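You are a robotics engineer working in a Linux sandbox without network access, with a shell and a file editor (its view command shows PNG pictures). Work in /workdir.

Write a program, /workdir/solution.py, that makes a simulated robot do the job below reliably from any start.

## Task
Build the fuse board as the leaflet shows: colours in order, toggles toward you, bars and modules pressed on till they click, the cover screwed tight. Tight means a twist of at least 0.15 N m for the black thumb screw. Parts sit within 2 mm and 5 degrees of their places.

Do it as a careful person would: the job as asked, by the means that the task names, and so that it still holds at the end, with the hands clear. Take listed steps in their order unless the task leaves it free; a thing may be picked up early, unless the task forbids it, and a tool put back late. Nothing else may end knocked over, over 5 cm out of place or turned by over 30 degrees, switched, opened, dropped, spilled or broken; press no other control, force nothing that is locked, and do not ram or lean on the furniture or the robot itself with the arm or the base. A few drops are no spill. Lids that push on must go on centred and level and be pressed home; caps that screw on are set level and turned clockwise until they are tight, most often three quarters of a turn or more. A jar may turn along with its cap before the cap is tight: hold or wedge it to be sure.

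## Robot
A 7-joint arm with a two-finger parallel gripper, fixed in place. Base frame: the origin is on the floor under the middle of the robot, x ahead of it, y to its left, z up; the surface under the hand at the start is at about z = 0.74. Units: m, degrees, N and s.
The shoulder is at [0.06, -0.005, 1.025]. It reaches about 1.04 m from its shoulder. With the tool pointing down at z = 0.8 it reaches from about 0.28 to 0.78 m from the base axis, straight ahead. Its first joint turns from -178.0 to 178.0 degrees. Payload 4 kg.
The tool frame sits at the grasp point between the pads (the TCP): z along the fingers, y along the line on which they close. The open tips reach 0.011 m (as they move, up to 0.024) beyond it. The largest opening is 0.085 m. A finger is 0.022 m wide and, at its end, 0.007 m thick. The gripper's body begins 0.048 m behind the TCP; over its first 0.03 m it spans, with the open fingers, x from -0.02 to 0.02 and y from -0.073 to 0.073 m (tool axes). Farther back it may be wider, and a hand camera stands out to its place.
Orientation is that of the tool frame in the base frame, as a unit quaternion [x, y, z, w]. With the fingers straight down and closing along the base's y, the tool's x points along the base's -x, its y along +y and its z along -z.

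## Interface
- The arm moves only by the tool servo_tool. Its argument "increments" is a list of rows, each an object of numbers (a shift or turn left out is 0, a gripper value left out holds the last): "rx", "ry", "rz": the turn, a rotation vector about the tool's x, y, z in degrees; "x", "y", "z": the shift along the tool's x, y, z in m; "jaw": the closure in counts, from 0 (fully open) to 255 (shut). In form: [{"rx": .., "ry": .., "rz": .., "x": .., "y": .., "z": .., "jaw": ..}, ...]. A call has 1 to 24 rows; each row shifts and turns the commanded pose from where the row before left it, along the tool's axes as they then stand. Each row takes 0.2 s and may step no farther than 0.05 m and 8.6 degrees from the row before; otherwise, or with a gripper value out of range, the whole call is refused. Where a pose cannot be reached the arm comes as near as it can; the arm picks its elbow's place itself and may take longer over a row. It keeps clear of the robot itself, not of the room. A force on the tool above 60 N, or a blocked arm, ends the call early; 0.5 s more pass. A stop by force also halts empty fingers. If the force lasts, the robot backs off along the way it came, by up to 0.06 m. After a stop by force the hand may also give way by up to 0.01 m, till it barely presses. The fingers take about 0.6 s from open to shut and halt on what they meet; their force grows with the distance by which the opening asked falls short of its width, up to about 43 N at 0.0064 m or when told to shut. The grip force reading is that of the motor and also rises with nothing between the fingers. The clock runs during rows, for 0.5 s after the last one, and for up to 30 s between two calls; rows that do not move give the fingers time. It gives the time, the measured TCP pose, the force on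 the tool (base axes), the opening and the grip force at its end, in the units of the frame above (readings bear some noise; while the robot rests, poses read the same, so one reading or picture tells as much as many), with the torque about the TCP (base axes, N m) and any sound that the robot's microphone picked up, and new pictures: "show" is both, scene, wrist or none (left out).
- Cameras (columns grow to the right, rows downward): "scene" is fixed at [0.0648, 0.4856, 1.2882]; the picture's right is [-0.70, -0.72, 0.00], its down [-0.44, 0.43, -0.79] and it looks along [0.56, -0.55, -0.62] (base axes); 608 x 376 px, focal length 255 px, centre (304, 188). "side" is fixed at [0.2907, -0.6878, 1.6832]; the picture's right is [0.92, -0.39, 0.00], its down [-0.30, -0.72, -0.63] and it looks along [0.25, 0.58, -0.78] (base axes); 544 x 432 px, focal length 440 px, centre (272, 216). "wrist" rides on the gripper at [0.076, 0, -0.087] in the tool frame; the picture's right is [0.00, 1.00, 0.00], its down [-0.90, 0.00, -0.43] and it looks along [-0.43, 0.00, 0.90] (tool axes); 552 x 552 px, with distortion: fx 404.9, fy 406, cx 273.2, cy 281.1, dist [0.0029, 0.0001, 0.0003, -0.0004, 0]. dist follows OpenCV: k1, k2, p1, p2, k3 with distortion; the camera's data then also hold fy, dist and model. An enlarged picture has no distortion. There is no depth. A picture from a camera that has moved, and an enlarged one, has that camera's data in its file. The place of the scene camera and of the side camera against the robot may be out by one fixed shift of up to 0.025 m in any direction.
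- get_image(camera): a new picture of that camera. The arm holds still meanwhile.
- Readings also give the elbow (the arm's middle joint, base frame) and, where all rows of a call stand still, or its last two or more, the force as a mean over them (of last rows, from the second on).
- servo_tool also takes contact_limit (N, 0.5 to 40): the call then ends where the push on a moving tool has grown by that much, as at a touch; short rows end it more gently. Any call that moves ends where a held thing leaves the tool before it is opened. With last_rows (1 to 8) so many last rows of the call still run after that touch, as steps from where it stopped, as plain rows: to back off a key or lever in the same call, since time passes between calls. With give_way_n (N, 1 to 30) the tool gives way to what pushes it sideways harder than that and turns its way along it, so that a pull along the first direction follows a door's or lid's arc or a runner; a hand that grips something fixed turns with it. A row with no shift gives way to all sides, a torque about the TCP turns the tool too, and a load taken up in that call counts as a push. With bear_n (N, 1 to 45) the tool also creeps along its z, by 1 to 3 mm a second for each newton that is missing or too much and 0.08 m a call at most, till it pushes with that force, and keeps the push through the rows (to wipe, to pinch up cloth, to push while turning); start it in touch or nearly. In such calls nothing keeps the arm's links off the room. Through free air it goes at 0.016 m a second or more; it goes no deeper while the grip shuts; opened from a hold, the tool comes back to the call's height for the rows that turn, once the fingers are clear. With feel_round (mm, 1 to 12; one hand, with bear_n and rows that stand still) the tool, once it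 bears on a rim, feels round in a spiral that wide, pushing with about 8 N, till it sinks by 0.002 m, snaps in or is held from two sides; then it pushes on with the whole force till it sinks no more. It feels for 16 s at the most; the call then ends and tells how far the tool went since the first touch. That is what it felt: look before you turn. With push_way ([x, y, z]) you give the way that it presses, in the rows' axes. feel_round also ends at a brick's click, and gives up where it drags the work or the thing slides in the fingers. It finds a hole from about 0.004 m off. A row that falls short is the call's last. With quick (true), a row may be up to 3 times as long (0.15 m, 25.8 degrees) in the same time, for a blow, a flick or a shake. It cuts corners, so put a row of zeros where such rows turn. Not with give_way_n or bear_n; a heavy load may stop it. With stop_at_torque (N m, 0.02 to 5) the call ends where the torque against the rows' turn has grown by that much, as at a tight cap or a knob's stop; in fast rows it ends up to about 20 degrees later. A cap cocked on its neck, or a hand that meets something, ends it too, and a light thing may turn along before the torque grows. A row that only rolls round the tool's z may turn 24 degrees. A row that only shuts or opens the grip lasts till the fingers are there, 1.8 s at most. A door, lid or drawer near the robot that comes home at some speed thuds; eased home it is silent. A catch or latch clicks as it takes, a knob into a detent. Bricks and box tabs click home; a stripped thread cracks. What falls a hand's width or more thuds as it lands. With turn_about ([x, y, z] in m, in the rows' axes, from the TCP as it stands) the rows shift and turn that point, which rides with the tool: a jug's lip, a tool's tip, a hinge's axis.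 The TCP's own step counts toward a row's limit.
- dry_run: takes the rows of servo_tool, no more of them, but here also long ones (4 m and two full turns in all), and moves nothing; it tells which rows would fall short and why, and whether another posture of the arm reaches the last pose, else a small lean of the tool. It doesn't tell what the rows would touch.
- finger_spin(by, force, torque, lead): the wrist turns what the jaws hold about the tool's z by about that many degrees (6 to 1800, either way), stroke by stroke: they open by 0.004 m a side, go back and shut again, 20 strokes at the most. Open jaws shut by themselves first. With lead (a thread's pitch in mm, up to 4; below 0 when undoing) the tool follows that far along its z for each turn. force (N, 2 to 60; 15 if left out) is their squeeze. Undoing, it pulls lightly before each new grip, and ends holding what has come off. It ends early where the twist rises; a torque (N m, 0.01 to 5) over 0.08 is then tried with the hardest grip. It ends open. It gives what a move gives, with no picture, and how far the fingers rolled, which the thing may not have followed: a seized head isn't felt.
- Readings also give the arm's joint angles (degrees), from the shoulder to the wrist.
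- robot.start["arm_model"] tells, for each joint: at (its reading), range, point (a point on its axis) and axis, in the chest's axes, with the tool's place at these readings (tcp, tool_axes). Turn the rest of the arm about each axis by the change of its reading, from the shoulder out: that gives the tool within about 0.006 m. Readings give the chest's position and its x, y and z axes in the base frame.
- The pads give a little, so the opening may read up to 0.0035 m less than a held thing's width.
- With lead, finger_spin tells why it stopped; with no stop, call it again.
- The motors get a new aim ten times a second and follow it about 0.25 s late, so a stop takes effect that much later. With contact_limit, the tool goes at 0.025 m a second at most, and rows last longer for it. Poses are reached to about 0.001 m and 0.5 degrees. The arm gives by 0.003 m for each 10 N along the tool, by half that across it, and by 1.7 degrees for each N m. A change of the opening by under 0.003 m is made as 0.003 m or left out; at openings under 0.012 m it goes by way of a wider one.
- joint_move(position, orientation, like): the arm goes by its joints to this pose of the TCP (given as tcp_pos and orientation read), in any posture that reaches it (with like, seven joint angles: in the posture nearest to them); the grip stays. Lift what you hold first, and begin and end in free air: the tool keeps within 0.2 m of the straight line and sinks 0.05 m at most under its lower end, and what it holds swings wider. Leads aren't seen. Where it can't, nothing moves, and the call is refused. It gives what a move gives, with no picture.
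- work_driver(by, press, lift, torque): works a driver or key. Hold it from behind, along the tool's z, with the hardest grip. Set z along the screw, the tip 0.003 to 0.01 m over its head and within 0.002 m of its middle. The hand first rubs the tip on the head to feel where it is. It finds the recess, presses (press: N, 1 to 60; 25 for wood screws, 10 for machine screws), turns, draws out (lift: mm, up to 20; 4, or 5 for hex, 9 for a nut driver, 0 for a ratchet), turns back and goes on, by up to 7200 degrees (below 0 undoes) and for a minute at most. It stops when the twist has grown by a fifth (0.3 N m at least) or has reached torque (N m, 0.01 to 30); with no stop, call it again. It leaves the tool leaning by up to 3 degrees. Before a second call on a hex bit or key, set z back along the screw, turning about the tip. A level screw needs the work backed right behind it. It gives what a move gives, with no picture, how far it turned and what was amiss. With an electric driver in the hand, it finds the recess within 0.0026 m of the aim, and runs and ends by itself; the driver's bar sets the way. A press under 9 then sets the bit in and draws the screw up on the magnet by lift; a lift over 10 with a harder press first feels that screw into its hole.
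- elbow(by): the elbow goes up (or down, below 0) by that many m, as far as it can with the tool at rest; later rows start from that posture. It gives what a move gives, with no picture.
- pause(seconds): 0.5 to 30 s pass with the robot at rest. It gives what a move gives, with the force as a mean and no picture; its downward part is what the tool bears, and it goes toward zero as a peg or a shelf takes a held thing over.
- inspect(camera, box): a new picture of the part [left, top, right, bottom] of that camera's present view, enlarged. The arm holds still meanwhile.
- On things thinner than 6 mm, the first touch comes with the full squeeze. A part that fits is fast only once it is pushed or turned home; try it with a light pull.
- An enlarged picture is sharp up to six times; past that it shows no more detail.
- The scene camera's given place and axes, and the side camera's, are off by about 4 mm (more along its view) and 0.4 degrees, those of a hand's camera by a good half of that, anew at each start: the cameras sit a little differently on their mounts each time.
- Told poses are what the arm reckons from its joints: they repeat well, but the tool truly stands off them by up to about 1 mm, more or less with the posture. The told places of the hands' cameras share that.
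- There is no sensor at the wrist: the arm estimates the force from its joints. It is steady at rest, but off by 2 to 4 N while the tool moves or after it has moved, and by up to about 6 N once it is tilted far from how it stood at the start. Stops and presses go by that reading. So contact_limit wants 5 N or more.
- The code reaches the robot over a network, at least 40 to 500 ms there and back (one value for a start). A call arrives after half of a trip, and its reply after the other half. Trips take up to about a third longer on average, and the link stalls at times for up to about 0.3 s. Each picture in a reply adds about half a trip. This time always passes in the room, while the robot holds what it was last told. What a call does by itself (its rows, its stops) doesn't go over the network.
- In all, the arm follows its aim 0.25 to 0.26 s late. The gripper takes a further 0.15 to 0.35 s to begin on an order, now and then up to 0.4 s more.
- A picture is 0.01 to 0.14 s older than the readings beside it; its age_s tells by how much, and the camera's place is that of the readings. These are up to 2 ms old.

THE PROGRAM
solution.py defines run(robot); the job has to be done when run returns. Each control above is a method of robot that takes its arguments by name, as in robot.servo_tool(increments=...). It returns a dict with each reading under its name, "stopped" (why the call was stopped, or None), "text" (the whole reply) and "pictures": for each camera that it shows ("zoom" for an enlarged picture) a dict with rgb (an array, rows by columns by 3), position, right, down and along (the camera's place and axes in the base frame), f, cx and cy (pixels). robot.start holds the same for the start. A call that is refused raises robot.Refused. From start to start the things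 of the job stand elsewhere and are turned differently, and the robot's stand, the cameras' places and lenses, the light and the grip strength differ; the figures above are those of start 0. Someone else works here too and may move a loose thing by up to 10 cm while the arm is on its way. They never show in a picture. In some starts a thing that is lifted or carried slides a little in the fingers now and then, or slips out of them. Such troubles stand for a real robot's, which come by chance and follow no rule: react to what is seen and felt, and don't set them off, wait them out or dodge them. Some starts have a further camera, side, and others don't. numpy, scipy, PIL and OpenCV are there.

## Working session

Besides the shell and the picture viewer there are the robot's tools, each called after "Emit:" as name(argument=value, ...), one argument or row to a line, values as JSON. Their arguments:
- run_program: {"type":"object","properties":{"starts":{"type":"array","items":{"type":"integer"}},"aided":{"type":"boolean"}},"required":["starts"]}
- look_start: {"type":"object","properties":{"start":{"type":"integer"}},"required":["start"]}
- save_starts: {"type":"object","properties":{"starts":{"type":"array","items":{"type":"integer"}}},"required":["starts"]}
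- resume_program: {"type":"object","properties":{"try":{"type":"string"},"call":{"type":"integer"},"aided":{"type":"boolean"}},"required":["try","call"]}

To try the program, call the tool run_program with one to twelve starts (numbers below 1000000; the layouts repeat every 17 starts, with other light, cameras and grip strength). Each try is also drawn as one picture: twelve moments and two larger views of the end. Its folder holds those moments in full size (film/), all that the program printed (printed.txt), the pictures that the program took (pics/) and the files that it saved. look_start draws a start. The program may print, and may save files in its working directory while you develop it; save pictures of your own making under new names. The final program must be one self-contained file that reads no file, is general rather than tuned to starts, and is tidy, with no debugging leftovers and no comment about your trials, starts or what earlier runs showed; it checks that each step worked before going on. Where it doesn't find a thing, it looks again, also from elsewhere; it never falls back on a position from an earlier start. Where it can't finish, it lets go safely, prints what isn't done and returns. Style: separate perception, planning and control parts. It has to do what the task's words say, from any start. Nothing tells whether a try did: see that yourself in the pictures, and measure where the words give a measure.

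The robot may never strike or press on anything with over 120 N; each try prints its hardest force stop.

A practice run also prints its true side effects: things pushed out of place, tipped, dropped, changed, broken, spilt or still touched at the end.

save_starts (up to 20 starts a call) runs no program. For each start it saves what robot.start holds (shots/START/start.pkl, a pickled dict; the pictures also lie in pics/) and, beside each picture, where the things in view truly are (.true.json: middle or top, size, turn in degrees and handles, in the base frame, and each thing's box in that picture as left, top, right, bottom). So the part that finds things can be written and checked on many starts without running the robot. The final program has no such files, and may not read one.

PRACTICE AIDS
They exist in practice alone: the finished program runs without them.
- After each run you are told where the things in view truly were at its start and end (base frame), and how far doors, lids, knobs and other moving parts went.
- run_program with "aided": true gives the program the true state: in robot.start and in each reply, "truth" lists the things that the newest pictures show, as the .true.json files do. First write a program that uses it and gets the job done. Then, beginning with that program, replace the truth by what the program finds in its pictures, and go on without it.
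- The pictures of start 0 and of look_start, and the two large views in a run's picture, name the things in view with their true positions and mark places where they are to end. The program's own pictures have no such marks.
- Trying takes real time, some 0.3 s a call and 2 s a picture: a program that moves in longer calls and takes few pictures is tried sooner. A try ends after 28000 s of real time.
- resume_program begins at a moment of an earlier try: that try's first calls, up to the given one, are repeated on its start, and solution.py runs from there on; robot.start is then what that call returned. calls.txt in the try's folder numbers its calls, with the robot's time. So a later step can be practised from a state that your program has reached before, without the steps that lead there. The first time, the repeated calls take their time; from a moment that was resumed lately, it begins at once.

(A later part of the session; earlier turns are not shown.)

```bash
cd /workdir && cat src/g_control.py; cat dev/hooks.py
```

```text
# ======================================================================================
# Control: the hand and its camera
# ======================================================================================

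JAW_STEP = 0.334 * MM
MOST_ROWS = 24


class Setback(Exception):
    """Something did not go as planned; the step may be tried again."""


class Refusal(Setback):
    """The robot would not make a move."""


class Surprise(Setback):
    """Things are not where they were thought to be; the hand may keep what it holds while plans are made afresh."""


class Hand:
    """Moves the tool by poses, and keeps the latest readings."""

    def __init__(self, robot):
        self.robot, self.hold, self.clicks = robot, None, 0
        self._note(robot.start)
        self.aim = self.tool

    def _note(self, reply):
        self.tool = pose(reply["tcp_pos"], Rotation.from_quat(reply["orientation"]).as_matrix())
        self.opening, self.stopped = reply["gripper_width"], reply.get("stopped")
        self.joints = reply["joint angles"]
        self.clicks += any(word in str(reply.get("heard")) for word in ("snap", "click"))
        if self.hold:
            self.hold.thing.frame = self.tool @ self.hold.frame

    @property
    def wound_up(self):
        """Whether the wrist is bent back or turned so far that it will soon meet its ends."""
        return self.joints[5] < 0 or abs(self.joints[4]) > 135

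    def _call(self, control, **arguments):
        try:
            self._note(control(**arguments))
        except self.robot.Refused as refusal:
            self.aim = self.tool
            raise Refusal(f"the robot refused a move ({refusal})") from refusal
        if self.stopped:
            self.aim = self.tool
        if self.hold and self.opening < self.hold.width - 5.5 * MM:
            self.hold.thing.lose()
            self.hold = None
            raise Setback("it slipped out of the fingers")
        return not self.stopped

    def servo(self, tools, opening=None, **options):
        """Steps through commanded poses; False if the arm was stopped. What is held stays held."""
        for first in range(0, len(tools), MOST_ROWS):
            rows = []
            for tool in tools[first:first + MOST_ROWS]:
                step = twist(inverse(self.aim) @ tool)
                rows.append(dict(zip(("x", "y", "z", "rx", "ry", "rz"), np.r_[step[:3], np.degrees(step[3:])].tolist())))
                self.aim = tool
            if opening is not None and self.hold is None:
                rows[0]["jaw"] = int(np.clip(round((FULL_OPENING - opening) / JAW_STEP), 0, 255))
            if not self._call(self.robot.servo_tool, increments=rows, **options):
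                return False
        return True

    def anchor(self):
        """In free air the commanded pose is close to the measured one; True if it was thought to be."""
        distance, angle = gap(self.aim, self.tool)
        if distance > 2 * MM or angle > 1:
            self.aim = self.tool
        return self.aim is not self.tool

    def line(self, goal, step=0.015, **options):
        """Goes straight to a commanded pose."""
        start = self.aim
        change = twist(inverse(start) @ goal)
        count = math.ceil(max(np.linalg.norm(change[:3]) / step, np.linalg.norm(change[3:]) / 0.1, 1e-3))
        return self.servo([start @ untwist(change * (k + 1) / count) for k in range(count)], **options)

    def lower(self, distance, limit, step=0.004):
        """Goes down until something pushes back; True if nothing did."""
        return self.line(raised(self.aim, -distance), step, contact_limit=limit)

    def bear(self, force, rows=8, **options):
        """Pushes straight down with a force."""
        self.servo([self.aim] * rows, bear_n=force, push_way=(-self.tool[2, :3]).tolist(), **options)
        self.aim = self.tool

    def steer(self, goal, way, stages, limit=8.0, point=(0, 0, 0)):
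        """Goes along a direction to a goal in stages. Each takes out some of the error that the last one
        left at a point of the tool."""
        left = way * (way @ (self.tool - goal)[:3, 3])
        mark, shift, swing = self.aim, np.zeros(3), np.zeros(3)
        for k in range(1, stages + 1):
            shift += 0.6 * (carry(mark, point) - carry(self.tool, point))
            swing += 0.3 * twist(inverse(self.tool) @ mark)[3:]
            mark = pose(left * (1 - k / stages)) @ goal
            if not self.line(pose(shift) @ mark @ untwist(np.r_[0, 0, 0, swing]), 0.004, contact_limit=limit):
                return False
        return True

    def follow(self, corners, opening=None, pace=1.0):
        """Travels by way of the corners of a route; False if it did not get to the last one."""
        starts = [self.aim] + corners[:-1]
        tools = np.concatenate([sweep(a, b, 0.034 * pace, 7.5 * pace, eased=True) for a, b in zip(starts, corners)])
        if not self.servo(tools, opening):
            return False
        if not self.anchor() and gap(self.tool, corners[-1])[0] < 0.02:
            self.line(corners[-1], 0.008)
            self.anchor()
        distance, angle = gap(self.tool, corners[-1])
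        return distance < 4 * MM and angle < 2.5

    def jump(self, goal, joints):
        """Goes by the joints, which also sets the arm's posture; False if the robot found no way."""
        self.aim = goal
        with contextlib.suppress(Refusal):
            return self._call(self.robot.joint_move, position=goal[:3, 3].tolist(), like=joints.tolist(),
                              orientation=Rotation.from_matrix(goal[:3, :3]).as_quat().tolist())
        return False

    def roll(self, angle, **options):
        """Turns about the tool's axis."""
        count = max(1, math.ceil(abs(angle) / 23))
        return self.servo([self.aim @ turned(Z, angle * (k + 1) / count) for k in range(count)], **options)

    def twist_tight(self, angle, torque):
        """Turns what is between the fingers by an angle at most; True if it held against the torque."""
        self._call(self.robot.finger_spin, by=float(angle), force=20, torque=torque, lead=THREAD_PITCH / MM)
        self.aim = self.tool
        return "torque asked" in str(self.stopped)

    def set_opening(self, opening):
        self.servo([self.aim], opening)


class Camera:
    """Takes enlarged pictures with the hand's camera, and corrects its told place."""

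    def __init__(self, hand):
        self.hand, self.correction, self.gains = hand, np.eye(4), 1.0
        self.lens = hand.robot.start["pictures"]["wrist"]
        self.told_mount, self.mounts = inverse(hand.tool) @ self.told(self.lens), []

    @staticmethod
    def told(data):
        left, _, right = np.linalg.svd(np.c_[data["right"], data["down"], data["along"]])
        return pose(data["position"], left @ right)

    @property
    def mount(self):
        return self.told_mount @ self.correction

    def snap(self, target=None, radius=None):
        """A picture of the whole view, or of so much of it as shows a sphere round the target."""
        size = len(self.lens["rgb"])
        middle, half = np.full(2, size / 2), size // 2
        if target is not None:
            local = carry(inverse(self.hand.tool @ self.mount), target)
            middle = local[:2] / max(local[2], 0.02) * self.lens["f"] + (self.lens["cx"], self.lens["cy"])
            half = int(np.clip(radius / max(local[2], 0.02) * self.lens["f"], size / 10, size // 2))
        left, top = (int(value) for value in np.clip(middle - half, 0, size - 2 * half))
        data = self.hand.robot.inspect(camera="wrist", box=[left, top, left + 2 * half, top + 2 * half])["pictures"]["zoom"]
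        told = self.told(data)
        self.mounts.append(twist(inverse(self.hand.tool) @ told))
        self.told_mount = untwist(np.median(self.mounts[:15], 0))
        return Picture(np.ascontiguousarray(data["rgb"]), told @ self.correction, data["f"], (data["cx"] - 0.5, data["cy"] - 0.5),
                       told @ inverse(self.told_mount), self.hand.opening, self.gains)


# ---------------------------------------------------------------- dev hooks
import pickle,sys,time,traceback,os,warnings; warnings.simplefilter("ignore")
cv2.setNumThreads(1)
np.set_printoptions(precision=1,suppress=True,linewidth=200)
LOG=open('log.txt','w',buffering=1); DEV=dict(calls=0,ref=None,t=0,npic=0,b=None,sb=0)
KN={'stopped','text','time','tcp_pos','orientation','wrist_force','moment','gripper_width','grip_force','joint angles','elbow','chest position','chest axes','pictures','mean force',"joints allow a turn about the tool's z of",'truth'}
_print=print
def log(*a): _print(*a,file=LOG)
def print(*a):
    log('!!',f"#{DEV['calls']}",*a); DEV['sb']+=1
    if not a[0].startswith('Could'): _print(a[0][:80],DEV['sb']-1,'setbacks')
def six(T): t=twist(T); return np.r_[t[:3]*1000,np.degrees(t[3:])].round(1)
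def ypr(T): return None if T is None else np.r_[T[:3,3]*1000,Rotation.from_matrix(T[:3,:3]).as_euler('ZYX',degrees=True)].round(1)
class Spy:
    def __init__(s,r): s._r=r; s.start=r.start; s.Refused=r.Refused
    def __getattr__(s,n):
        f=getattr(s._r,n)
        def g(**k):
            DEV['calls']+=1
            try: r=f(**k)
            except s.Refused as e: log('   REFUSED',n,e); raise
            DEV['last']=r
            if n=='inspect': DEV['npic']+=1; return r
            DEV['t']=r.get('time')
            if 'tcp_pos' not in r: log('   ',n,r.get('text')); return r
            T=pose(r['tcp_pos'],Rotation.from_quat(r['orientation']).as_matrix()); b=DEV['b']
            e=six(inverse(b.hand.aim)@T) if b else 0
            rel='' if DEV['ref'] is None or b.scene.case.frame is None else 'rel'+str(np.r_[b.scene.case.frame[:3,:3].T@(T-DEV['ref'])[:3,3]*1000].round(1))
            st=(r['stopped'] or ''); st='TOUCH' if 'changed by as much' in st else 'TORQUE' if 'torque grew' in st else st and 'STOP:'+st[:200]
            log(f"   #{DEV['calls']} {r['time']:.0f}s {n[:2]}{len(k.get('increments',[]))}",' '.join(f'{a[:4]}={v}' for a,v in k.items() if a not in('increments','position','orientation','like','push_way')),(T[:3,3]*1000).round(1),f'e{np.linalg.norm(e[:3]):.1f}/{np.linalg.norm(e[3:]):.1f}',rel,'F',np.array(r['wrist_force']),f"w{r['gripper_width']*1000:.1f}",('q'+str(np.round(r['joint angles']).astype(int))) if len(k)<2 or n!='servo_tool' else '',st,{a:v for a,v in r.items() if a not in KN and not a.startswith('stopped in')} or '')
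            return r
        return g
def fs(f): return 'None' if f is None else f'{ypr(f.frame)} sight{f.sight:.1f} agr{f.agreement:.2f} new{f.news:.2f} sup{f.support:.2f} mk{f.marked:.2f}'
def hook(cls,name,before=None,after=None):
    f=getattr(cls,name)
    def g(self,*a,**k):
        if before: before(self,*a,**k)
        r=f(self,*a,**k)
        if after: after(self,r,*a,**k)
        return r
    setattr(cls,name,g)
def state(b): return dict(frames=[t.frame for t in b.scene.things],seats=[None if t.seat is None else b.seats.index(t.seat) for t in b.scene.things],table=b.scene.table.planes,corr=b.camera.correction,gains=b.camera.gains,aim=b.hand.aim,start={k:v for k,v in DEV['start'].items() if k!='pictures'},lens={k:v for k,v in b.camera.lens.items() if k!='rgb'},mount=b.camera.told_mount,doubt=[t.doubt for t in b.scene.things],step=DEV.get('step'))
def dump(b): pickle.dump(state(b),open(f"state{DEV['calls']}.pkl",'wb'))
def keep(b,p,*a,**k):
    os.makedirs('p',exist_ok=True); p.n=DEV['calls']; sc=DEV['b'].scene; h=DEV['b'].hand.hold
    pickle.dump(dict(png=cv2.imencode('.png',p.rgb,[cv2.IMWRITE_PNG_COMPRESSION,1])[1],args=(p.frame,p.focal,p.centre,p.tool,p.opening,p.gains),frames=[t.frame for t in sc.things],table=sc.table.planes,hold=h and (sc.things.index(h.thing),h.frame,h.width)),open(f"p/{p.n}.pkl",'wb'))
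def step(b,name,*a):
    DEV['ref']=None; DEV['step']=DEV.get('step',-1)+1; log(f"== {DEV['step']} {name} call {DEV['calls']} t {DEV['t']} cpu {time.process_time():.0f} pics {DEV['npic']}"); dump(b)
hook(Camera,'snap',None,keep)
hook(Builder,'persist',step)
hook(Worker,'survey',None,lambda b,r,*a,**k:[log('  S',t.kind.name,ypr(t.frame),t.doubt*1000) for t in b.scene.things]+[log('corr',six(b.camera.correction))])
hook(Scene,'refine',None,lambda s,r,t,p:log(' refine',t.kind.name,[getattr(q,"n",0) for q in p],ypr(t.frame),'->',fs(r)))
def _r0(s,*a): DEV['fr']=[t.frame for t in s.things]
hook(Scene,'review',_r0,lambda s,r,p,a:log(' review',[getattr(q,"n",0) for q in p],[(t.kind.name,ypr(t.frame)) for t,f in zip(s.things,DEV['fr']) if f is None or t.frame is None or not np.allclose(f,t.frame)]))
hook(Worker,'pick',lambda b,t,g,*a:(DEV.update(ref=None),log(' pick',t.kind.name,ypr(g.frames[0]),f'w{g.widths[0]*1000:.0f} c{g.costs[0]:.1f} lean{lean(t.frame@g.frames[0]):.0f}')))
hook(Scene,'in_hand',None,lambda s,r,h,p:log(' hold',DEV['calls'],'None' if r is None else f'{six(inverse(p.tool)@r.as_seen_in(p)@inverse(h.frame))} sup{r.support:.2f} agr{r.agreement:.2f}'))
hook(Worker,'put_down',lambda b,f,*a,**k:log(' put_down',ypr(f),f'lean{lean(f@inverse(b.hand.hold.frame)):.0f}'))
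_F=Fit.__init__
def _fi(s,*a,**k): _F(s,*a,**k); DEV['fit2']=DEV.get('fit'); DEV['fit']=(s.sight,s.agreement,s.support)
Fit.__init__=_fi
def lf(k='fit'): return 'sight%.2f agr%.2f sup%.2f'%DEV[k]
def _lu(b,r,seat,place,*a):
    DEV['ref']=r; log(' line_up',f'lean{lean(r):.0f}',lf(),'case',ypr(seat.base.frame)[[0,1,3]],f'doubt{seat.base.doubt*1000:.1f}')
hook(Builder,'line_up',None,_lu)
hook(Thing,'adjust',lambda t,f,a,e:log(' adjust',six(inverse(a)@f@inverse(t.frame)@a)[[0,1,2,5]],f'gain{t.doubt**2/(t.doubt**2+e**2):.2f} err{e*1000:.1f}'))
hook(Worker,'last_look',None,lambda b,r,t:log(' last_look',DEV['calls'],r is not None and (r-t.frame)[:3,3]*1000,lf()))
hook(Scene,'locate',None,lambda s,r,*a:DEV.update(loc=r))
hook(Seat,'holds',None,lambda s,r,p:log(' holds',r,six(inverse(s.place)@s.kind.nearest(p,s.place))))
hook(Builder,'settle',None,lambda b,r,t,s,p:b.scene.in_case(t) and log(' glance',DEV['calls'],r,lf('fit2'),lf()))
hook(Worker,'stretch',lambda *a:log(' stretch'))
hook(Planner,'blocker',None,lambda s,r,*a:log(' blocker',r and r.kind.name))
def restore(robot,path):
    s=pickle.load(open(path,'rb')); robot.start=dict(s['start'],**{k:v for k,v in robot.start.items() if k!='pictures'}); robot.start['pictures']={'wrist':dict(s['lens'],rgb=np.zeros((552,552,3),np.uint8))}
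    DEV['start']=robot.start; b=DEV['b']=Builder(robot); b.camera.correction,b.camera.gains,b.camera.told_mount,b.hand.aim=s['corr'],s['gains'],s['mount'],s['aim']
    b.camera.mounts=[twist(s['mount'])]*15; b.scene.table=Table([(0,0),(0,1),(1,0)]); b.scene.table.planes=s['table']
    for t,f,z in zip(b.scene.things,s['frames'],s['seats']):
        t.frame=f
        if z is not None: t.settle(b.seats[z],inverse(b.scene.case.frame)@f)
    b.scene.case.doubt=s.get('doubt',[0.0009])[0]
    DEV['calls']=int(path.split('state')[-1][:-4]); DEV['step']=s['step']-1; return b
def go_on(robot,path,count=99):
    b=restore(robot,path); k=DEV['step']
    for name,st in b.steps()[k:k+count]:
        if not b.persist(name,st): _print('failed',name); break
main=run
def run(robot):
    robot=Spy(robot); DEV['start']=robot.start
    try: main(robot)
    except Exception: log(traceback.format_exc()); _print(traceback.format_exc()[-200:])
    import resource; log('END calls',DEV['calls'],'t',DEV['t'],'cpu',round(time.process_time()),'pics',DEV['npic'],'MB',resource.getrusage(0).ru_maxrss//1024)
hook(Builder,'__init__',None,lambda b,r,*a:DEV.update(b=b))
```

```bash
cd /workdir && sed -n 1,290p src/h_job.py
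```

```text
# ======================================================================================
# Control: going, looking and handling
# ======================================================================================

STAND_OFF = 0.035


class Worker:
    """Looks for things, takes them up and sets them down."""

    def __init__(self, robot):
        self.hand, self.arm, self.scene = Hand(robot), Arm(robot.start), Scene()
        self.camera, self.router = Camera(self.hand), Router(self.arm, self.scene)
        self.planner = Planner(self.router)
        self.sweeps = 0

    # ---- going

    def travel(self, goal, opening=None, tolerance=0.0):
        """Goes by a clear way; if the arm falls short, it takes up a fresh posture and tries once more."""
        hand = self.hand
        heavy = bool(hand.hold) and hand.hold.thing.kind is CASE
        if hand.wound_up and not heavy:
            self.stretch(goal)
        for last in (heavy, True):
            corners = self.router.route(hand.aim, goal, max(hand.opening, opening or 0), hand.hold, low=heavy)
            if corners and (hand.follow(corners, opening, 0.5 if heavy else 1.0) or gap(hand.tool, goal)[0] < tolerance):
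                return
            if last or (corners and hand.stopped):
                raise Setback((hand.stopped or "the arm fell short") if corners else "there is no clear way")
            self.stretch(goal)

    def stretch(self, toward):
        """Rises well clear of everything, and brings the arm into its easiest posture there.

        A wound-up wrist may have to get there by way of a pose in which it is nearly straight."""
        self.withdraw()
        bearing, *_, roll = polar(toward)
        rest, straight = unpolar([(bearing, radius, 1.06, 0, slant, np.clip(roll, -1.6, 1.6)) for radius, slant in ((0.42, 0), (0.6, -0.8))])
        self.hand.follow([self.router.via(self.hand.aim, 1.0, 0.55)])
        for tool in (rest, straight, rest):
            if self.hand.jump(tool, self.arm.postures(tool)[0][0]) and tool is rest:
                return
        self.hand.follow([rest])

    def withdraw(self):
        """Rises until the hand, and what it holds, is above all things on the table; the case stays low."""
        hand = self.hand
        rise = CRUISE_Z - laden_boxes(FULL_OPENING, hand.hold).at(hand.aim).lowest()
        if rise > 0 and not (hand.hold and hand.hold.thing.kind is CASE):
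            first = raised(hand.aim, min(rise, 0.02))
            hand.follow([first, self.router.via(first, hand.aim[2, 3] + rise + MM, 1)])
        hand.anchor()

    def overhead(self, bearing, radius, height, slant):
        """The tool pose that has the camera at this place, looking down and outward by the slant."""
        camera = pose(turn(Z, bearing) @ (radius, 0, height) + ARM_AXIS, turn(Z, bearing) @ turn(Y, -slant) @ np.c_[-Y, -X, -Z])
        return camera @ inverse(self.camera.mount)

    # ---- looking

    def sweep_table(self):
        """Pictures of the whole table, taken from other places each time."""
        hand = self.hand
        side = 1 if hand.tool[1, 3] > 0 else -1
        aside, inward = ((0, 0), (11, 0.05), (-11, 0.1))[self.sweeps % 3]
        self.sweeps += 1
        stations = ([(side * bearing + aside, 0.44 - inward / 2, 1.17, 3) for bearing in (45, 22, 0, -22, -45)]
                    + [(side * bearing + aside, 0.69 - inward, 1.15, 150 * inward) for bearing in (-42, -21, 0, 21, 42)]
                    + [(aside, 0.56, 1.17, 26)])
        first = self.overhead(*stations[0])
        hand.jump(first, self.arm.postures(first)[0][0])
        pictures = []
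        for station in stations:
            hand.follow([self.overhead(*station)], FULL_OPENING)
            pictures.append(self.camera.snap())
        return pictures

    def survey(self):
        """Gets to know the camera and the table, and takes stock of what is on it."""
        camera, scene = self.camera, self.scene
        pictures = self.sweep_table()
        camera.gains = colour_gains(pictures)
        self.calibrate()
        pictures = [Picture(p.rgb, p.frame @ camera.correction, p.focal, p.centre, p.tool, p.opening, camera.gains) for p in pictures]
        grid, bare = mat_map(pictures[:-1])
        scene.table = Table(grid[bare][:, :2])
        scene.take_stock(pictures)
        for last in (False, False, True):
            for thing in scene.loose():
                if thing.doubt >= GRAVE_DOUBT and not scene.is_nested(thing):
                    pictures += self.verify(thing)
            if last or not scene.missing(scene.things):
                break
            pictures += self.sweep_table() if self.sweeps < 2 else []
            scene.review(pictures, SEARCH_AREA)

    def verify(self, thing):
        """Takes a closer look at a doubtful find; returns the pictures if they disprove it."""
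        pictures = []
        try:
            self.examine(thing, 2, pictures)
        except Setback:
            self.get_clear()
        return pictures if thing.frame is None else []

    def calibrate(self):
        """Finds the camera's true place from the finger pads."""
        for bearing in (0, 25, -25):
            self.hand.follow(list(unpolar([math.radians(bearing), 0.36, 0.95, 0, 0, 0])), 0.045)
            self.hand.set_opening(0.045)
            correction = camera_correction(self.camera.snap(carry(self.hand.tool, (0, 0, 0.005)), 0.04))
            if correction is not None:
                self.camera.correction = correction
                return

    def look_at(self, thing, count, before=()):
        """Close pictures of a thing from sides that differ, also from those of earlier pictures."""
        pictures = []
        for tool in self.router.viewpoints(thing, self.camera.mount, self.hand.hold, self.hand.aim, count, [p.eye for p in before]):
            self.travel(tool, FULL_OPENING, tolerance=0.03)
            pictures.append(self.camera.snap(thing.middle, thing.shape.radius + 0.018))
        return pictures

    def look_for(self, thing):
        """Looks round where a thing was last seen, and then over the whole table."""
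        if thing.last_seen is not None:
            spot, pictures = Thing(SPOT, pose((*thing.last_seen[:2], TABLE_Z))), []
            thing.last_seen = None
            for reach in (0.14, 0.24):
                pictures += self.look_at(spot, 3, pictures)
                self.scene.review(pictures, around(spot.middle, reach))
                if any(t.kind is thing.kind and t.seat is None for t in self.scene.others()):
                    return
        self.stretch(self.hand.aim)
        self.scene.review(self.sweep_table(), SEARCH_AREA)

    def examine(self, thing, count=2, pictures=None):
        """Finds a thing's pose from close pictures, with more of them if in doubt; returns the pictures."""
        pictures = [] if pictures is None else pictures
        for more in (count, 2):
            pictures += self.look_at(thing, more, pictures)
            fit = self.scene.refine(thing, pictures)
            if fit is not None:
                as_thought = thing.kind.gap(fit.frame, thing.frame)[1] < 15
                thing.frame, thing.doubt = fit.frame, 0.9 * MM
                if plausible(fit, 0.55 if as_thought else 0.7):
                    break
        if fit is None:
            thing.lose()
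            raise Setback("it is not where it was")
        self.scene.touch_up(pictures, thing)
        return pictures

    def check_hold(self, radius=0.0):
        """Finds how the held thing sits in the fingers now; returns the picture."""
        hold = self.hand.hold
        thing, before = hold.thing, hold.frame
        picture = self.camera.snap(thing.middle, max(thing.shape.radius + 0.012, radius))
        fit = self.scene.in_hand(hold, picture)
        if fit is None:
            raise Setback("it does not sit in the fingers as it should")
        thing.frame = fit.as_seen_in(picture)
        hold.frame = inverse(picture.tool) @ thing.frame
        distance, angle = gap(inverse(before), inverse(hold.frame))
        if distance > 3.5 * MM or angle > 6:
            raise Surprise("it slid in the fingers")
        return picture

    # ---- handling

    def last_look(self, thing):
        """From just above a thing: its pose as seen from there, or None if it does not seem to be there."""
        picture = self.camera.snap(thing.middle, thing.shape.radius + 0.012)
        fit = Fit(thing.kind, thing.frame, self.scene.views([picture], thing), UNMOVED, pose(thing.middle), (2.5, 1.5, 0.8, 0.5))
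        return None if fit.sight > 0.15 and (fit.support < 0.38 or fit.agreement < 0.3) else fit.as_seen_in(picture)

    def pick(self, thing, grip):
        """Takes a thing by a grip, and lifts it a little."""
        hand, frame, width = self.hand, grip.frames[0], grip.widths[0]
        opening = self.planner.widest(thing.frame @ frame, width, thing)
        self.travel(backed(thing.frame @ frame, STAND_OFF), opening)
        seen = self.last_look(thing)
        if seen is None:
            before = thing.frame
            self.withdraw()
            self.examine(thing)
            if gap(before, thing.frame, thing.shape.middle)[0] > 2 * MM or thing.kind.gap(before, thing.frame)[1] > 4:
                raise Setback("it has been moved")
            seen = before
            self.travel(backed(seen @ frame, STAND_OFF), opening)
        tool = seen @ frame
        there = self.scoop(tool) if opening - width < 3 * MM else self.reach(tool)
        if there:
            hand.set_opening(max(width - 8 * MM, 0))
        if not there or not -4 * MM < hand.opening - width < 2.5 * MM:
            self.back_off(opening)
            raise Setback("the fingers did not get hold of it")
        between_pads = twist(inverse(hand.tool) @ tool) * (1, 0, 1, 0, 1, 0)
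        hand.hold = Hold(thing, untwist(between_pads) @ inverse(frame), width)
        if thing.kind is CASE:
            hand.line(raised(hand.aim, 0.012), 0.006)
        elif not hand.line(raised(hand.aim, 0.03), 0.005, contact_limit=20):
            self.let_go()
            raise Setback("it is caught on something")

    def reach(self, tool):
        """Brings the open fingers down round a thing; False if something kept them from it."""
        hand = self.hand
        hand.line(backed(tool, 0.026), 0.005, contact_limit=12)
        return hand.steer(tool, tool[:3, 2], 2) or gap(hand.tool, tool)[0] < 2 * MM or hand.steer(tool, tool[:3, 2], 1, 10)

    def scoop(self, tool):
        """Gets the fingers round a thing that barely fits: one finger goes down beside it and pushes it along."""
        hand = self.hand
        pivot = pose((0, FULL_OPENING / 2, tip_reach(FULL_OPENING)))

        def canted(aside, angle):
            return tool @ pose((0, aside, 0)) @ pivot @ turned(X, angle) @ inverse(pivot)

        beside = canted(3 * MM, 10)
        hand.line(backed(beside, 0.025), 0.005)
        if not hand.steer(beside, beside[:3, 2], 2) and gap(hand.tool, beside)[0] > 2.5 * MM:
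            return False
        offset = hand.aim @ inverse(beside)
        steps = [(1, 10), (-1, 10), (-2.5, 10), (-3, 8), (-3.5, 6), (-4, 4), (-4.5, 2), (-5, 0)]
        hand.servo([offset @ canted(aside * MM, angle) for aside, angle in steps], contact_limit=10)
        return gap(hand.tool, tool)[1] < 3.5

    def put_down(self, frame, check=True):
        """Lowers the held thing to a pose until it touches, and lets go."""
        hand, hold = self.hand, self.hand.hold
        height = 0.012 if hold.thing.kind is CASE else 0.03
        self.travel(raised(frame @ inverse(hold.frame), height))
        if check:
            self.check_hold()
        tool = frame @ inverse(hold.frame)
        if hand.line(raised(tool, 4 * MM), 0.004, contact_limit=10):
            hand.lower(0.011, 6, 0.8 * MM)
        if check and hand.tool[2, 3] - tool[2, 3] > 6 * MM:
            self.scene.strays.append(Thing(hold.thing.kind, frame))
            raise Setback("something is in the way")
        self.let_go()

    def let_go(self):
        hand, hold = self.hand, self.hand.hold
        hand.hold = None
        self.back_off(self.planner.widest(hand.tool, hold.width, hold.thing))

    def back_off(self, opening):
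        self.hand.set_opening(opening)
        self.hand.line(backed(self.hand.aim, STAND_OFF), 0.01)
        self.hand.anchor()
        self.withdraw()

    def get_clear(self):
        """After a setback: sets down what is held, and brings the hand into free air."""
        hand = self.hand
        for _ in range(3):
            with contextlib.suppress(Setback):
                self.withdraw()
                if hand.hold:
                    self.put_down(self.planner.any_rest(hand.hold), check=False)
                return
        with contextlib.suppress(Setback):
            if hand.hold:
                hand.lower(hand.hold.thing.boxes.lowest() - TABLE_Z + 5 * MM, 6)
                self.let_go()


# ======================================================================================
# The job
# ======================================================================================

MOST_ATTEMPTS = 12
TIGHT_TORQUE = 0.33
LOW_HOVER = 0.016
# Where to aim, in mm from the seat, after each miss.
NUDGES = ((0, 0), (-1, 0), (0, -1.3), (0, 1.3), (1.3, 0), (0, 0), (-1, -1.5), (-1, 1.5), (-2, 0), (2, 0))


class Builder(Worker):
    """Builds the board, step by step."""

    def __init__(self, robot):
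        super().__init__(robot)
        self.seats = leaflet_seats(self.scene.case)
        self.shunned, self.failures = [], collections.Counter()
```

```bash
cd /workdir && sed -n 290,540p src/h_job.py
```

```text
        self.shunned, self.failures = [], collections.Counter()
        self.in_work = self.from_rest = None
        self.clicks_before = 0

    def steps(self):
        """The leaflet's steps in their order. Each is called until it tells that it is done."""
        fits = [(f"fit the {seat.kind.name}", functools.partial(self.fill, seat)) for seat in self.seats]
        turning = [("stand the case facing the robot", self.square_case)]
        first_module = next(k for k, seat in enumerate(self.seats) if seat.kind in MODULES)
        return turning + fits[:first_module] + turning + fits[first_module:] + [
            ("tighten the thumb screw", functools.partial(self.tighten, seat)) for seat in self.seats if seat.kind is SCREW]

    def build(self):
        """Returns the names of the steps that are not done."""
        steps = [("look the table over", lambda: self.survey() or True)] + self.steps()
        for k, (name, step) in enumerate(steps):
            if not self.persist(name, step):
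                return [name for name, _ in steps[k:]]
        return []

    def persist(self, name, step):
        self.shunned, self.in_work, self.clicks_before = [], None, self.hand.clicks
        for _ in range(MOST_ATTEMPTS):
            try:
                if step():
                    return True
            except Setback as setback:
                print(f"Could not {name} yet: {setback}.")
                self.failures[self.in_work] += 1
                if not isinstance(setback, Surprise) or self.in_work is self.scene.case:
                    self.get_clear()
        self.get_clear()
        return False

    # ---- the case

    def find_case(self):
        case = self.scene.case
        if case.frame is None:
            self.look_for(case)
            if case.frame is None:
                raise Setback("the case is not to be seen")
            self.examine(case, 3)
        return case

    def square_case(self):
        """Carries the case by its rail to where it faces the robot, unless it stands well already."""
        case = self.find_case()
        if self.in_work is None and any(thing.seat for thing in self.scene.parts) and self.planner.case_place() is None:
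            return True
        self.examine(case, 3)
        place = self.planner.case_place()
        if place is None or self.failures[case] > 3:
            return True
        self.in_work = case
        grip = self.planner.choose_grip(case, self.planner.hand_costs(place, grips_of(CASE), self.router.obstacles(case)))
        if grip is None:
            return True
        self.pick(case, grip)
        self.put_down(place)
        return False

    # ---- from the table to the hand

    def spare(self, seat):
        """The loose thing for a seat that lies in the case already, or else promises the least trouble."""
        things = [t for t in self.scene.things if t.kind is seat.kind and t.seat is None]
        astray = [t for t in things if t.frame is None and t.last_seen is not None]
        if astray or all(t.frame is None for t in things):
            self.look_for((astray + things)[0])
        known = [t for t in things if t.frame is not None]
        if not known:
            raise Setback("it is not to be seen")
        return min(known, key=lambda t: (not self.scene.in_case(t), self.failures[t] // 2, t is not self.in_work,
                                         t.frame[2, 2] < 0.95, t.middle[0]))

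    def take(self, thing, seat):
        """Picks up a part for a seat, or else moves what keeps the hand from it; True if it holds the part."""
        self.from_rest, from_hand = self.planner.outlook(thing, seat)
        grip = self.planner.choose_grip(thing, from_hand, self.shunned)
        if grip is None:
            self.set_aside(self.planner.blocker(thing, seat) or thing)
            return False
        self.shunned.append(thing.frame @ grip.frames[0])
        self.pick(thing, grip)
        self.check_hold()
        return True

    def set_aside(self, thing):
        self.examine(thing)
        grip = self.planner.choose_grip(thing, self.planner.rest_costs(thing, grips_of(thing.kind)).min(0), self.shunned)
        if grip is None:
            raise Setback(f"the hand cannot get at the {thing.kind.name}")
        self.shunned.append(thing.frame @ grip.frames[0])
        self.pick(thing, grip)
        self.put_down(self.planner.any_rest(self.hand.hold), check=False)

    # ---- from the hand to the seat

    def fill(self, seat):
        """Brings a part one move nearer to its seat; True once it is home."""
        self.find_case()
        if self.hand.hold is None:
            thing = self.in_work = self.spare(seat)
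            if self.settle(thing, seat, self.examine(thing, 3 if thing.kind in (ENTRY, SCREW) else 2)):
                return True
            if not self.take(thing, seat):
                return False
        thing = self.hand.hold.thing
        target, place = self.planner.destination(self.hand.hold, seat, self.from_rest)
        if target is None:
            self.put_down(place)
            return False
        self.insert(target, place)
        self.let_go()
        thing.frame = target.base.frame @ place
        return target is seat and self.settle(thing, seat, [self.camera.snap(thing.middle, max(thing.shape.radius + 0.02, 0.06))])

    def insert(self, seat, place):
        """Slides the held thing into a seat and presses it till it clicks, with a few tries."""
        hand, base = self.hand, seat.base
        for _ in range(3):
            base.doubt = math.hypot(base.doubt, 0.6 * MM)
            home = self.approach(seat, place)
            if home is not None and self.slide_in(seat, home) and self.press(seat, place):
                return
            self.failures[seat] += 1
            hand.bear(2, 3)
            hand.line(raised(hand.aim, base.frame[2, 3] + place[2, 3] + seat.depth + 0.012 - hand.hold.thing.frame[2, 3]), 0.005)
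            hand.anchor()
        self.get_clear()
        self.examine(base, 3)
        raise Setback("it does not go in")

    def approach(self, seat, place):
        """Brings the held thing to the seat's gate; returns the tool pose for home, or None if it is held up.

        A part of the row passes its neighbour's top with room to spare, and then keeps close to its side."""
        hand = self.hand
        along, across = seat.base.frame[:3, :2].T * MM
        nudge = np.array(NUDGES[self.failures[seat] % len(NUDGES)]) @ (along, across) - 0.5 * along * seat.in_row
        self.travel(raised(seat.base.frame @ place @ inverse(hand.hold.frame), seat.depth + 0.012))
        deep = seat.depth > seat.gate + LOW_HOVER
        home = self.line_up(seat, place, 1.2 * MM if deep else 0.5 * MM)
        if deep:
            hand.line(pose(seat.depth * Z + (2.5 * along + nudge) * seat.in_row) @ home, 0.004, contact_limit=10)
            hand.line(raised(hand.aim, -0.01), 0.004, contact_limit=10)
            if not hand.line(raised(home, seat.gate + LOW_HOVER), 0.004, contact_limit=10):
                if hand.tool[2, 3] - home[2, 3] > seat.depth - 0.01:
                    return None
                hand.line(raised(hand.aim, home[2, 3] + seat.gate + LOW_HOVER - hand.aim[2, 3]), 0.004, contact_limit=12)
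            home = self.line_up(seat, place, 0.5 * MM)
        home = pose(nudge) @ home
        hand.steer(raised(home, seat.gate + MM), Z, 4, point=hand.hold.frame[:3, 3])
        return home

    def line_up(self, seat, place, error):
        """Looks at the held thing and its seat in one picture; returns the tool pose for home."""
        base, picture = seat.base, self.check_hold(0.06)
        fit = self.scene.locate(base, [picture], base.frame @ place)
        if fit.support > 0.3:
            base.adjust(fit.as_seen_in(picture), base.frame @ place, error)
        elif fit.sight > 0.02 and self.failures[base, seat] < 2:
            self.failures[base, seat] += 1
            self.withdraw()
            base.lose()
            raise Surprise(f"the {base.kind.name} is not where it was")
        return base.frame @ place @ inverse(self.hand.hold.frame)

    def slide_in(self, seat, home):
        """Lowers the held thing as far as it goes freely, feeling for the way if need be; True if that is far enough."""
        hand = self.hand
        for limit in (7, 11, 15) if seat.force else (7, 10):
            hand.lower(hand.tool[2, 3] - home[2, 3] + 5 * MM, limit, 0.003)
            if hand.tool[2, 3] - home[2, 3] < seat.catch:
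                return True
        if self.failures[seat] and not seat.in_row:
            hand.bear(9, feel_round=3)
            hand.lower(hand.tool[2, 3] - home[2, 3] + 5 * MM, 7, 0.003)
        return hand.tool[2, 3] - home[2, 3] < seat.catch

    def press(self, seat, place):
        """Presses the held thing home; False if it should have clicked and has not.

        A click draws the part to its very place, which tells where its base is."""
        hand, base = self.hand, seat.base
        for force in (seat.force, seat.force + 12):
            if seat.force and hand.clicks == self.clicks_before:
                hand.bear(force)
        if seat.force and hand.clicks == self.clicks_before:
            return False
        hand.bear(2, 5)
        if seat.force:
            base.adjust(pose((hand.hold.thing.frame - base.frame @ place)[:3, 3]) @ base.frame, base.frame @ place, 0.5 * MM)
        return True

    def settle(self, thing, seat, pictures):
        """Counts a part as fitted if these pictures show it in its seat, and it has clicked where it should."""
        clicked = self.hand.clicks > self.clicks_before
        if not self.scene.in_case(thing) or (seat.force and not clicked):
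            return False
        part = Fit(thing.kind, thing.frame, self.scene.views(pictures, thing), FREE / 8)
        seen = inverse(self.scene.locate(seat.base, pictures, seat.frame).frame) @ part.frame
        home = thing.kind.gap(seen, seat.place)[0] < 8 * MM if seat.force else seat.holds(seen)
        if home and plausible(part, 0.4):
            thing.settle(seat, seen if thing.kind is SCREW else thing.kind.nearest(seat.place, seen))
        return thing.seat is seat

    # ---- the screws

    def tighten(self, seat):
        """Turns a screw that stands in its hole, stroke by stroke, until it is down and holds against the torque."""
        hand = self.hand
        screw = next((thing for thing in self.scene.parts if thing.seat is seat), None)
        if screw is None:
            self.fill(seat)
            return False
        height = float(np.clip(screw.frame[2, 3] - seat.frame[2, 3], 0, seat.catch))
        wide, tight, stiff, span = opened(KNOB_WIDTH, 3.5 * MM), False, False, None
        while not tight and height > -3 * THREAD_PITCH:
            stroke = self.planner.stroke(screw, seat.frame, max(height, 0))
            if stroke is None:
                raise Setback("the fingers have no room to turn it")
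            tool, first, last = stroke
            start = tool @ turned(Z, first)
            if span is None or not span[0] <= first <= span[1]:
                self.withdraw()
                self.travel(raised(start, 0.02), wide)
            else:
                hand.roll(math.degrees(polar(start)[5] - polar(hand.aim)[5]))
            hand.line(start, 0.004)
            span = first, last
            if stiff or height < -THREAD_PITCH:
                tight, stiff = hand.twist_tight(min(last - first, 70), TIGHT_TORQUE), False
            else:
                hand.set_opening(KNOB_WIDTH - 3 * MM)
                stiff = not hand.roll(last - first, stop_at_torque=0.4)
                hand.set_opening(wide)
            height -= THREAD_PITCH * max(polar(hand.tool)[5] - polar(start)[5], 0.3) / (2 * math.pi)
        self.back_off(wide)
        screw.frame = raised(seat.frame, 0 if tight else seat.catch / 2)
        self.examine(screw)
        if not tight or screw.frame[2, 3] - seat.frame[2, 3] > 2 * MM:
            raise Setback("it is not down tight")
        return True


def run(robot):
    undone = Builder(robot).build()
    print("Not done: " + "; ".join(undone) + "." if undone else "The fuse board is built.")
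```

```bash
cd /workdir && cat dev/ed.py dev/lg.sh dev/lq.sh dev/ins.py dev/show.py dev/lib.py mk.sh; ls runs | tail -20
```

```text
def sub(p,a,b,cnt=1):
    s=open(p).read(); assert a in s,(p,a); open(p,'w').write(s.replace(a,b,cnt))
def between(p,a,b,new):
    s=open(p).read(); i=s.index(a); j=s.index(b,i) if b else len(s); open(p,'w').write(s[:i]+new+s[j:])
G,B,A,V,E,F,C,H=['/workdir/src/'+n+'.py' for n in 'a_geometry b_parts c_arm d_vision e_scene f_plan g_control h_job'.split()]
#!/bin/bash
# lg.sh run from to [width]
f=$(ls -d /workdir/runs/$1*)/log.txt
awk -v a=$2 -v b=$3 '{ if (match($0,/^   #[0-9]+/)) n=substr($0,5,RLENGTH-4)+0; if (n>=a && n<=b) print }' $f | sed -e 's/  */ /g' -e 's/\[ /[/g' -e 's/ \]/]/g' -e 's/ q\[[^]]*\]//' | cut -c1-${4:-190}
#!/bin/bash
/workdir/dev/lg.sh $1 $2 $3 ${4:-160} | grep -v -E 'cont=(8.0|12|10|20) .*w[0-9.]+ $' | grep -v -E ' se[0-9]+ \[.*w[0-9.]+ $'
import sys,re,glob
def v(s): return ','.join(x.rstrip('.') for x in s.split())
for d in sorted(glob.glob(f'/workdir/runs/{sys.argv[1]}*')):
    out=[];name='';cur=None;last=None;hold=''
    for l in open(d+'/log.txt'):
        if l.startswith('=='): name=' '.join(l.split()[4:6]).split(' call')[0]; cur=None
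        if l.startswith(' hold'):
            n=l.split()[1]; m=re.search(r'\[(.*?)\]',l); hold=m[1].split() if m else None
        if l.startswith(' adjust'):
            a=re.search(r'\[(.*?)\]',l)[1].split(); e=l.split('err')[1].strip()
            if last=='bear' and cur: cur.append(f'felt({v(" ".join(a[:2]))})')
            else:
                if e=='1.2' or cur is None or last!='high': cur=[name[:8],'#'+n]; out.append(cur)
                cur.append(f'{"H" if e=="1.2" else "L"}({v(" ".join(a[:2]))})'); last='high' if e=='1.2' else 'low'
        if l.startswith(' line_up') and cur: cur[-1]+=l.split('sup')[1][1:4]; ln=l.split()[1]; cur[1]=cur[1].split('/')[0]+'/'+ln[4:]
        m=re.search(r'#(\d+).*?(cont=\S+|bear=\d+) .*rel\[(.*?)\] F \[(.*?)\]',l)
        if m and cur is not None:
            if 'TOUCH' in l or 'snap' in l or 'bear=40' in l or 'feel' in l: cur.append(f"{'T' if 'TOUCH' in l else 'F' if 'feel' in l else 'B'}{'*' if 'snap' in l else ''}({v(m[3])})")
            last='bear' if 'se5 bear=2 ' in l else last
        elif l.startswith('   #') and last=='bear': last=None
    print(d[-12:])
    for c in out:
        if len(sys.argv)<3 or re.search(sys.argv[2],c[0]): print('  ',' '.join(c))
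exec(open('/workdir/dev/lib.py').read())
# show.py run n,n,n [cols] [scale] [o]
ims=[]
for n in sys.argv[2].split(','):
    p,sc=getp(sys.argv[1],n)
    im=overlay(p,[(t.kind,t.frame) for t in sc.others()],1,sc.views([p])[0]) if len(sys.argv)>5 else p.rgb.copy()
    cv2.putText(im,n,(5,25),0,0.8,(255,0,0),2); ims.append(im)
mont(ims,int(sys.argv[3]) if len(sys.argv)>3 else 3,'/workdir/v/a.png',float(sys.argv[4]) if len(sys.argv)>4 else 0.7)
import sys,glob,time,pickle,os; sys.path.insert(0,'/workdir/dev')
os.environ['OMP_NUM_THREADS']=os.environ['OPENBLAS_NUM_THREADS']='1'
for _f in sorted(glob.glob('/workdir/src/*.py')): exec(compile(open(_f).read(),_f,'exec'))
from mont import load,mont
cv2.setNumThreads(1)
np.set_printoptions(precision=2,suppress=True,linewidth=170)
def told(p):
    U,_,W=np.linalg.svd(np.c_[p['right'],p['down'],p['along']]); return pose(p['position'],U@W)
def mount(S): return untwist(np.mean([twist(inverse(p['tool'])@told(p)) for p in S if 'tool' in p],0))
def pic(p,M,C=np.eye(4),gains=1.0): return Picture(p['rgb'],told(p)@C,p['f'],(p['cx']-.5,p['cy']-.5),told(p)@inverse(M),p['width'],gains)
def overlay(p,items,sc=1,view=None,im=None):
    im=cv2.resize(p.rgb if im is None else im,None,fx=sc,fy=sc,interpolation=cv2.INTER_CUBIC)
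    for k,T in items:
        i,_=visible_edges(k.shape,carry(inverse(T),p.eye)); P=carry(T,k.shape.edge_points[i])
        if view is not None: P=P[view.in_sight(P)[1]]
        for u in (p.project(P)[0]+.5)*sc-.5:
            if abs(u).max()<5000: cv2.circle(im,tuple((u*16).round().astype(int)),12,(255,0,255),-1,cv2.LINE_AA,4)
    return im
def shade_im(p): return cv2.resize(np.array([v[0] for v in SHADES.values()],np.uint8)[p.shades],None,fx=2,fy=2,interpolation=cv2.INTER_NEAREST)
def ypr(T): return np.r_[T[:3,3]*1000,Rotation.from_matrix(T[:3,:3]).as_euler('ZYX',degrees=True)].round(1)
def getp(run,n):
    d=pickle.load(open(glob.glob(f'/workdir/runs/{run}*/p/{n}.pkl')[0],'rb')); p=Picture(cv2.imdecode(d['png'],1),*d['args']); sc=Scene()
    for t,f in zip(sc.things,d['frames']): t.frame=f
    sc.table=Table([(0,0),(0,1),(1,0)]); sc.table.planes=d['table']; p.d=d; return p,sc
def getstate(run,n):
    s=pickle.load(open(glob.glob(f'/workdir/runs/{run}*/state{n}.pkl')[0],'rb')); sc=Scene(); seats=leaflet_seats(sc.case)
    sc.table=Table([(0,0),(0,1),(1,0)]); sc.table.planes=s['table']
    for t,f,z in zip(sc.things,s['frames'],s['seats']):
        t.frame=f
        if z is not None: t.settle(seats[z],inverse(sc.case.frame)@f)
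    arm=Arm(s['start']); R=Router(arm,sc); return s,sc,seats,Planner(R)
#!/bin/bash
# dev build: mk.sh [extra files]; final build: mk.sh final
cd /workdir
if [ "$1" = final ]; then cat src/*.py > solution.py; else cat src/*.py dev/hooks.py "$@" > solution.py; fi
python -m pyflakes solution.py 2>/dev/null | grep -v -e redefinition -e "imported but unused" | head; python -m py_compile solution.py
013_start25
014_start25
015_start25
016_start25
017_start25
018_start25
019_start35
019_start36
019_start38
019_start39
019_start40
019_start42
019_start46
019_start48
020_start53
020_start58
020_start61
020_start62
020_start64
020_start66
```

```bash
cd /workdir && grep -n '^!!\|^==' runs/020_start53/log.txt | cut -c1-150
```

```text
1:== 0 look the table over call 0 t 0 cpu 1 pics 0
52:== 1 stand the case facing the robot call 39 t 93.7 cpu 26 pics 16
81:== 2 fit the blue bar call 69 t 162.8 cpu 29 pics 24
112:== 3 fit the green bar call 96 t 211.6 cpu 32 pics 30
170:!! #149 Could not fit the green bar yet: it slid in the fingers.
201:!! #177 Could not fit the green bar yet: the case is not where it was.
228:!! #205 Could not fit the green bar yet: it slid in the fingers.
270:!! #243 Could not fit the green bar yet: it slid in the fingers.
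311:!! #280 Could not fit the green bar yet: it slid in the fingers.
366:!! #328 Could not fit the green bar yet: it slid in the fingers.
376:!! #336 Not done: fit the green bar; fit the cable entry; fit the cable entry; fit the cable entry; fit the cable entry; stand the case facing the
```

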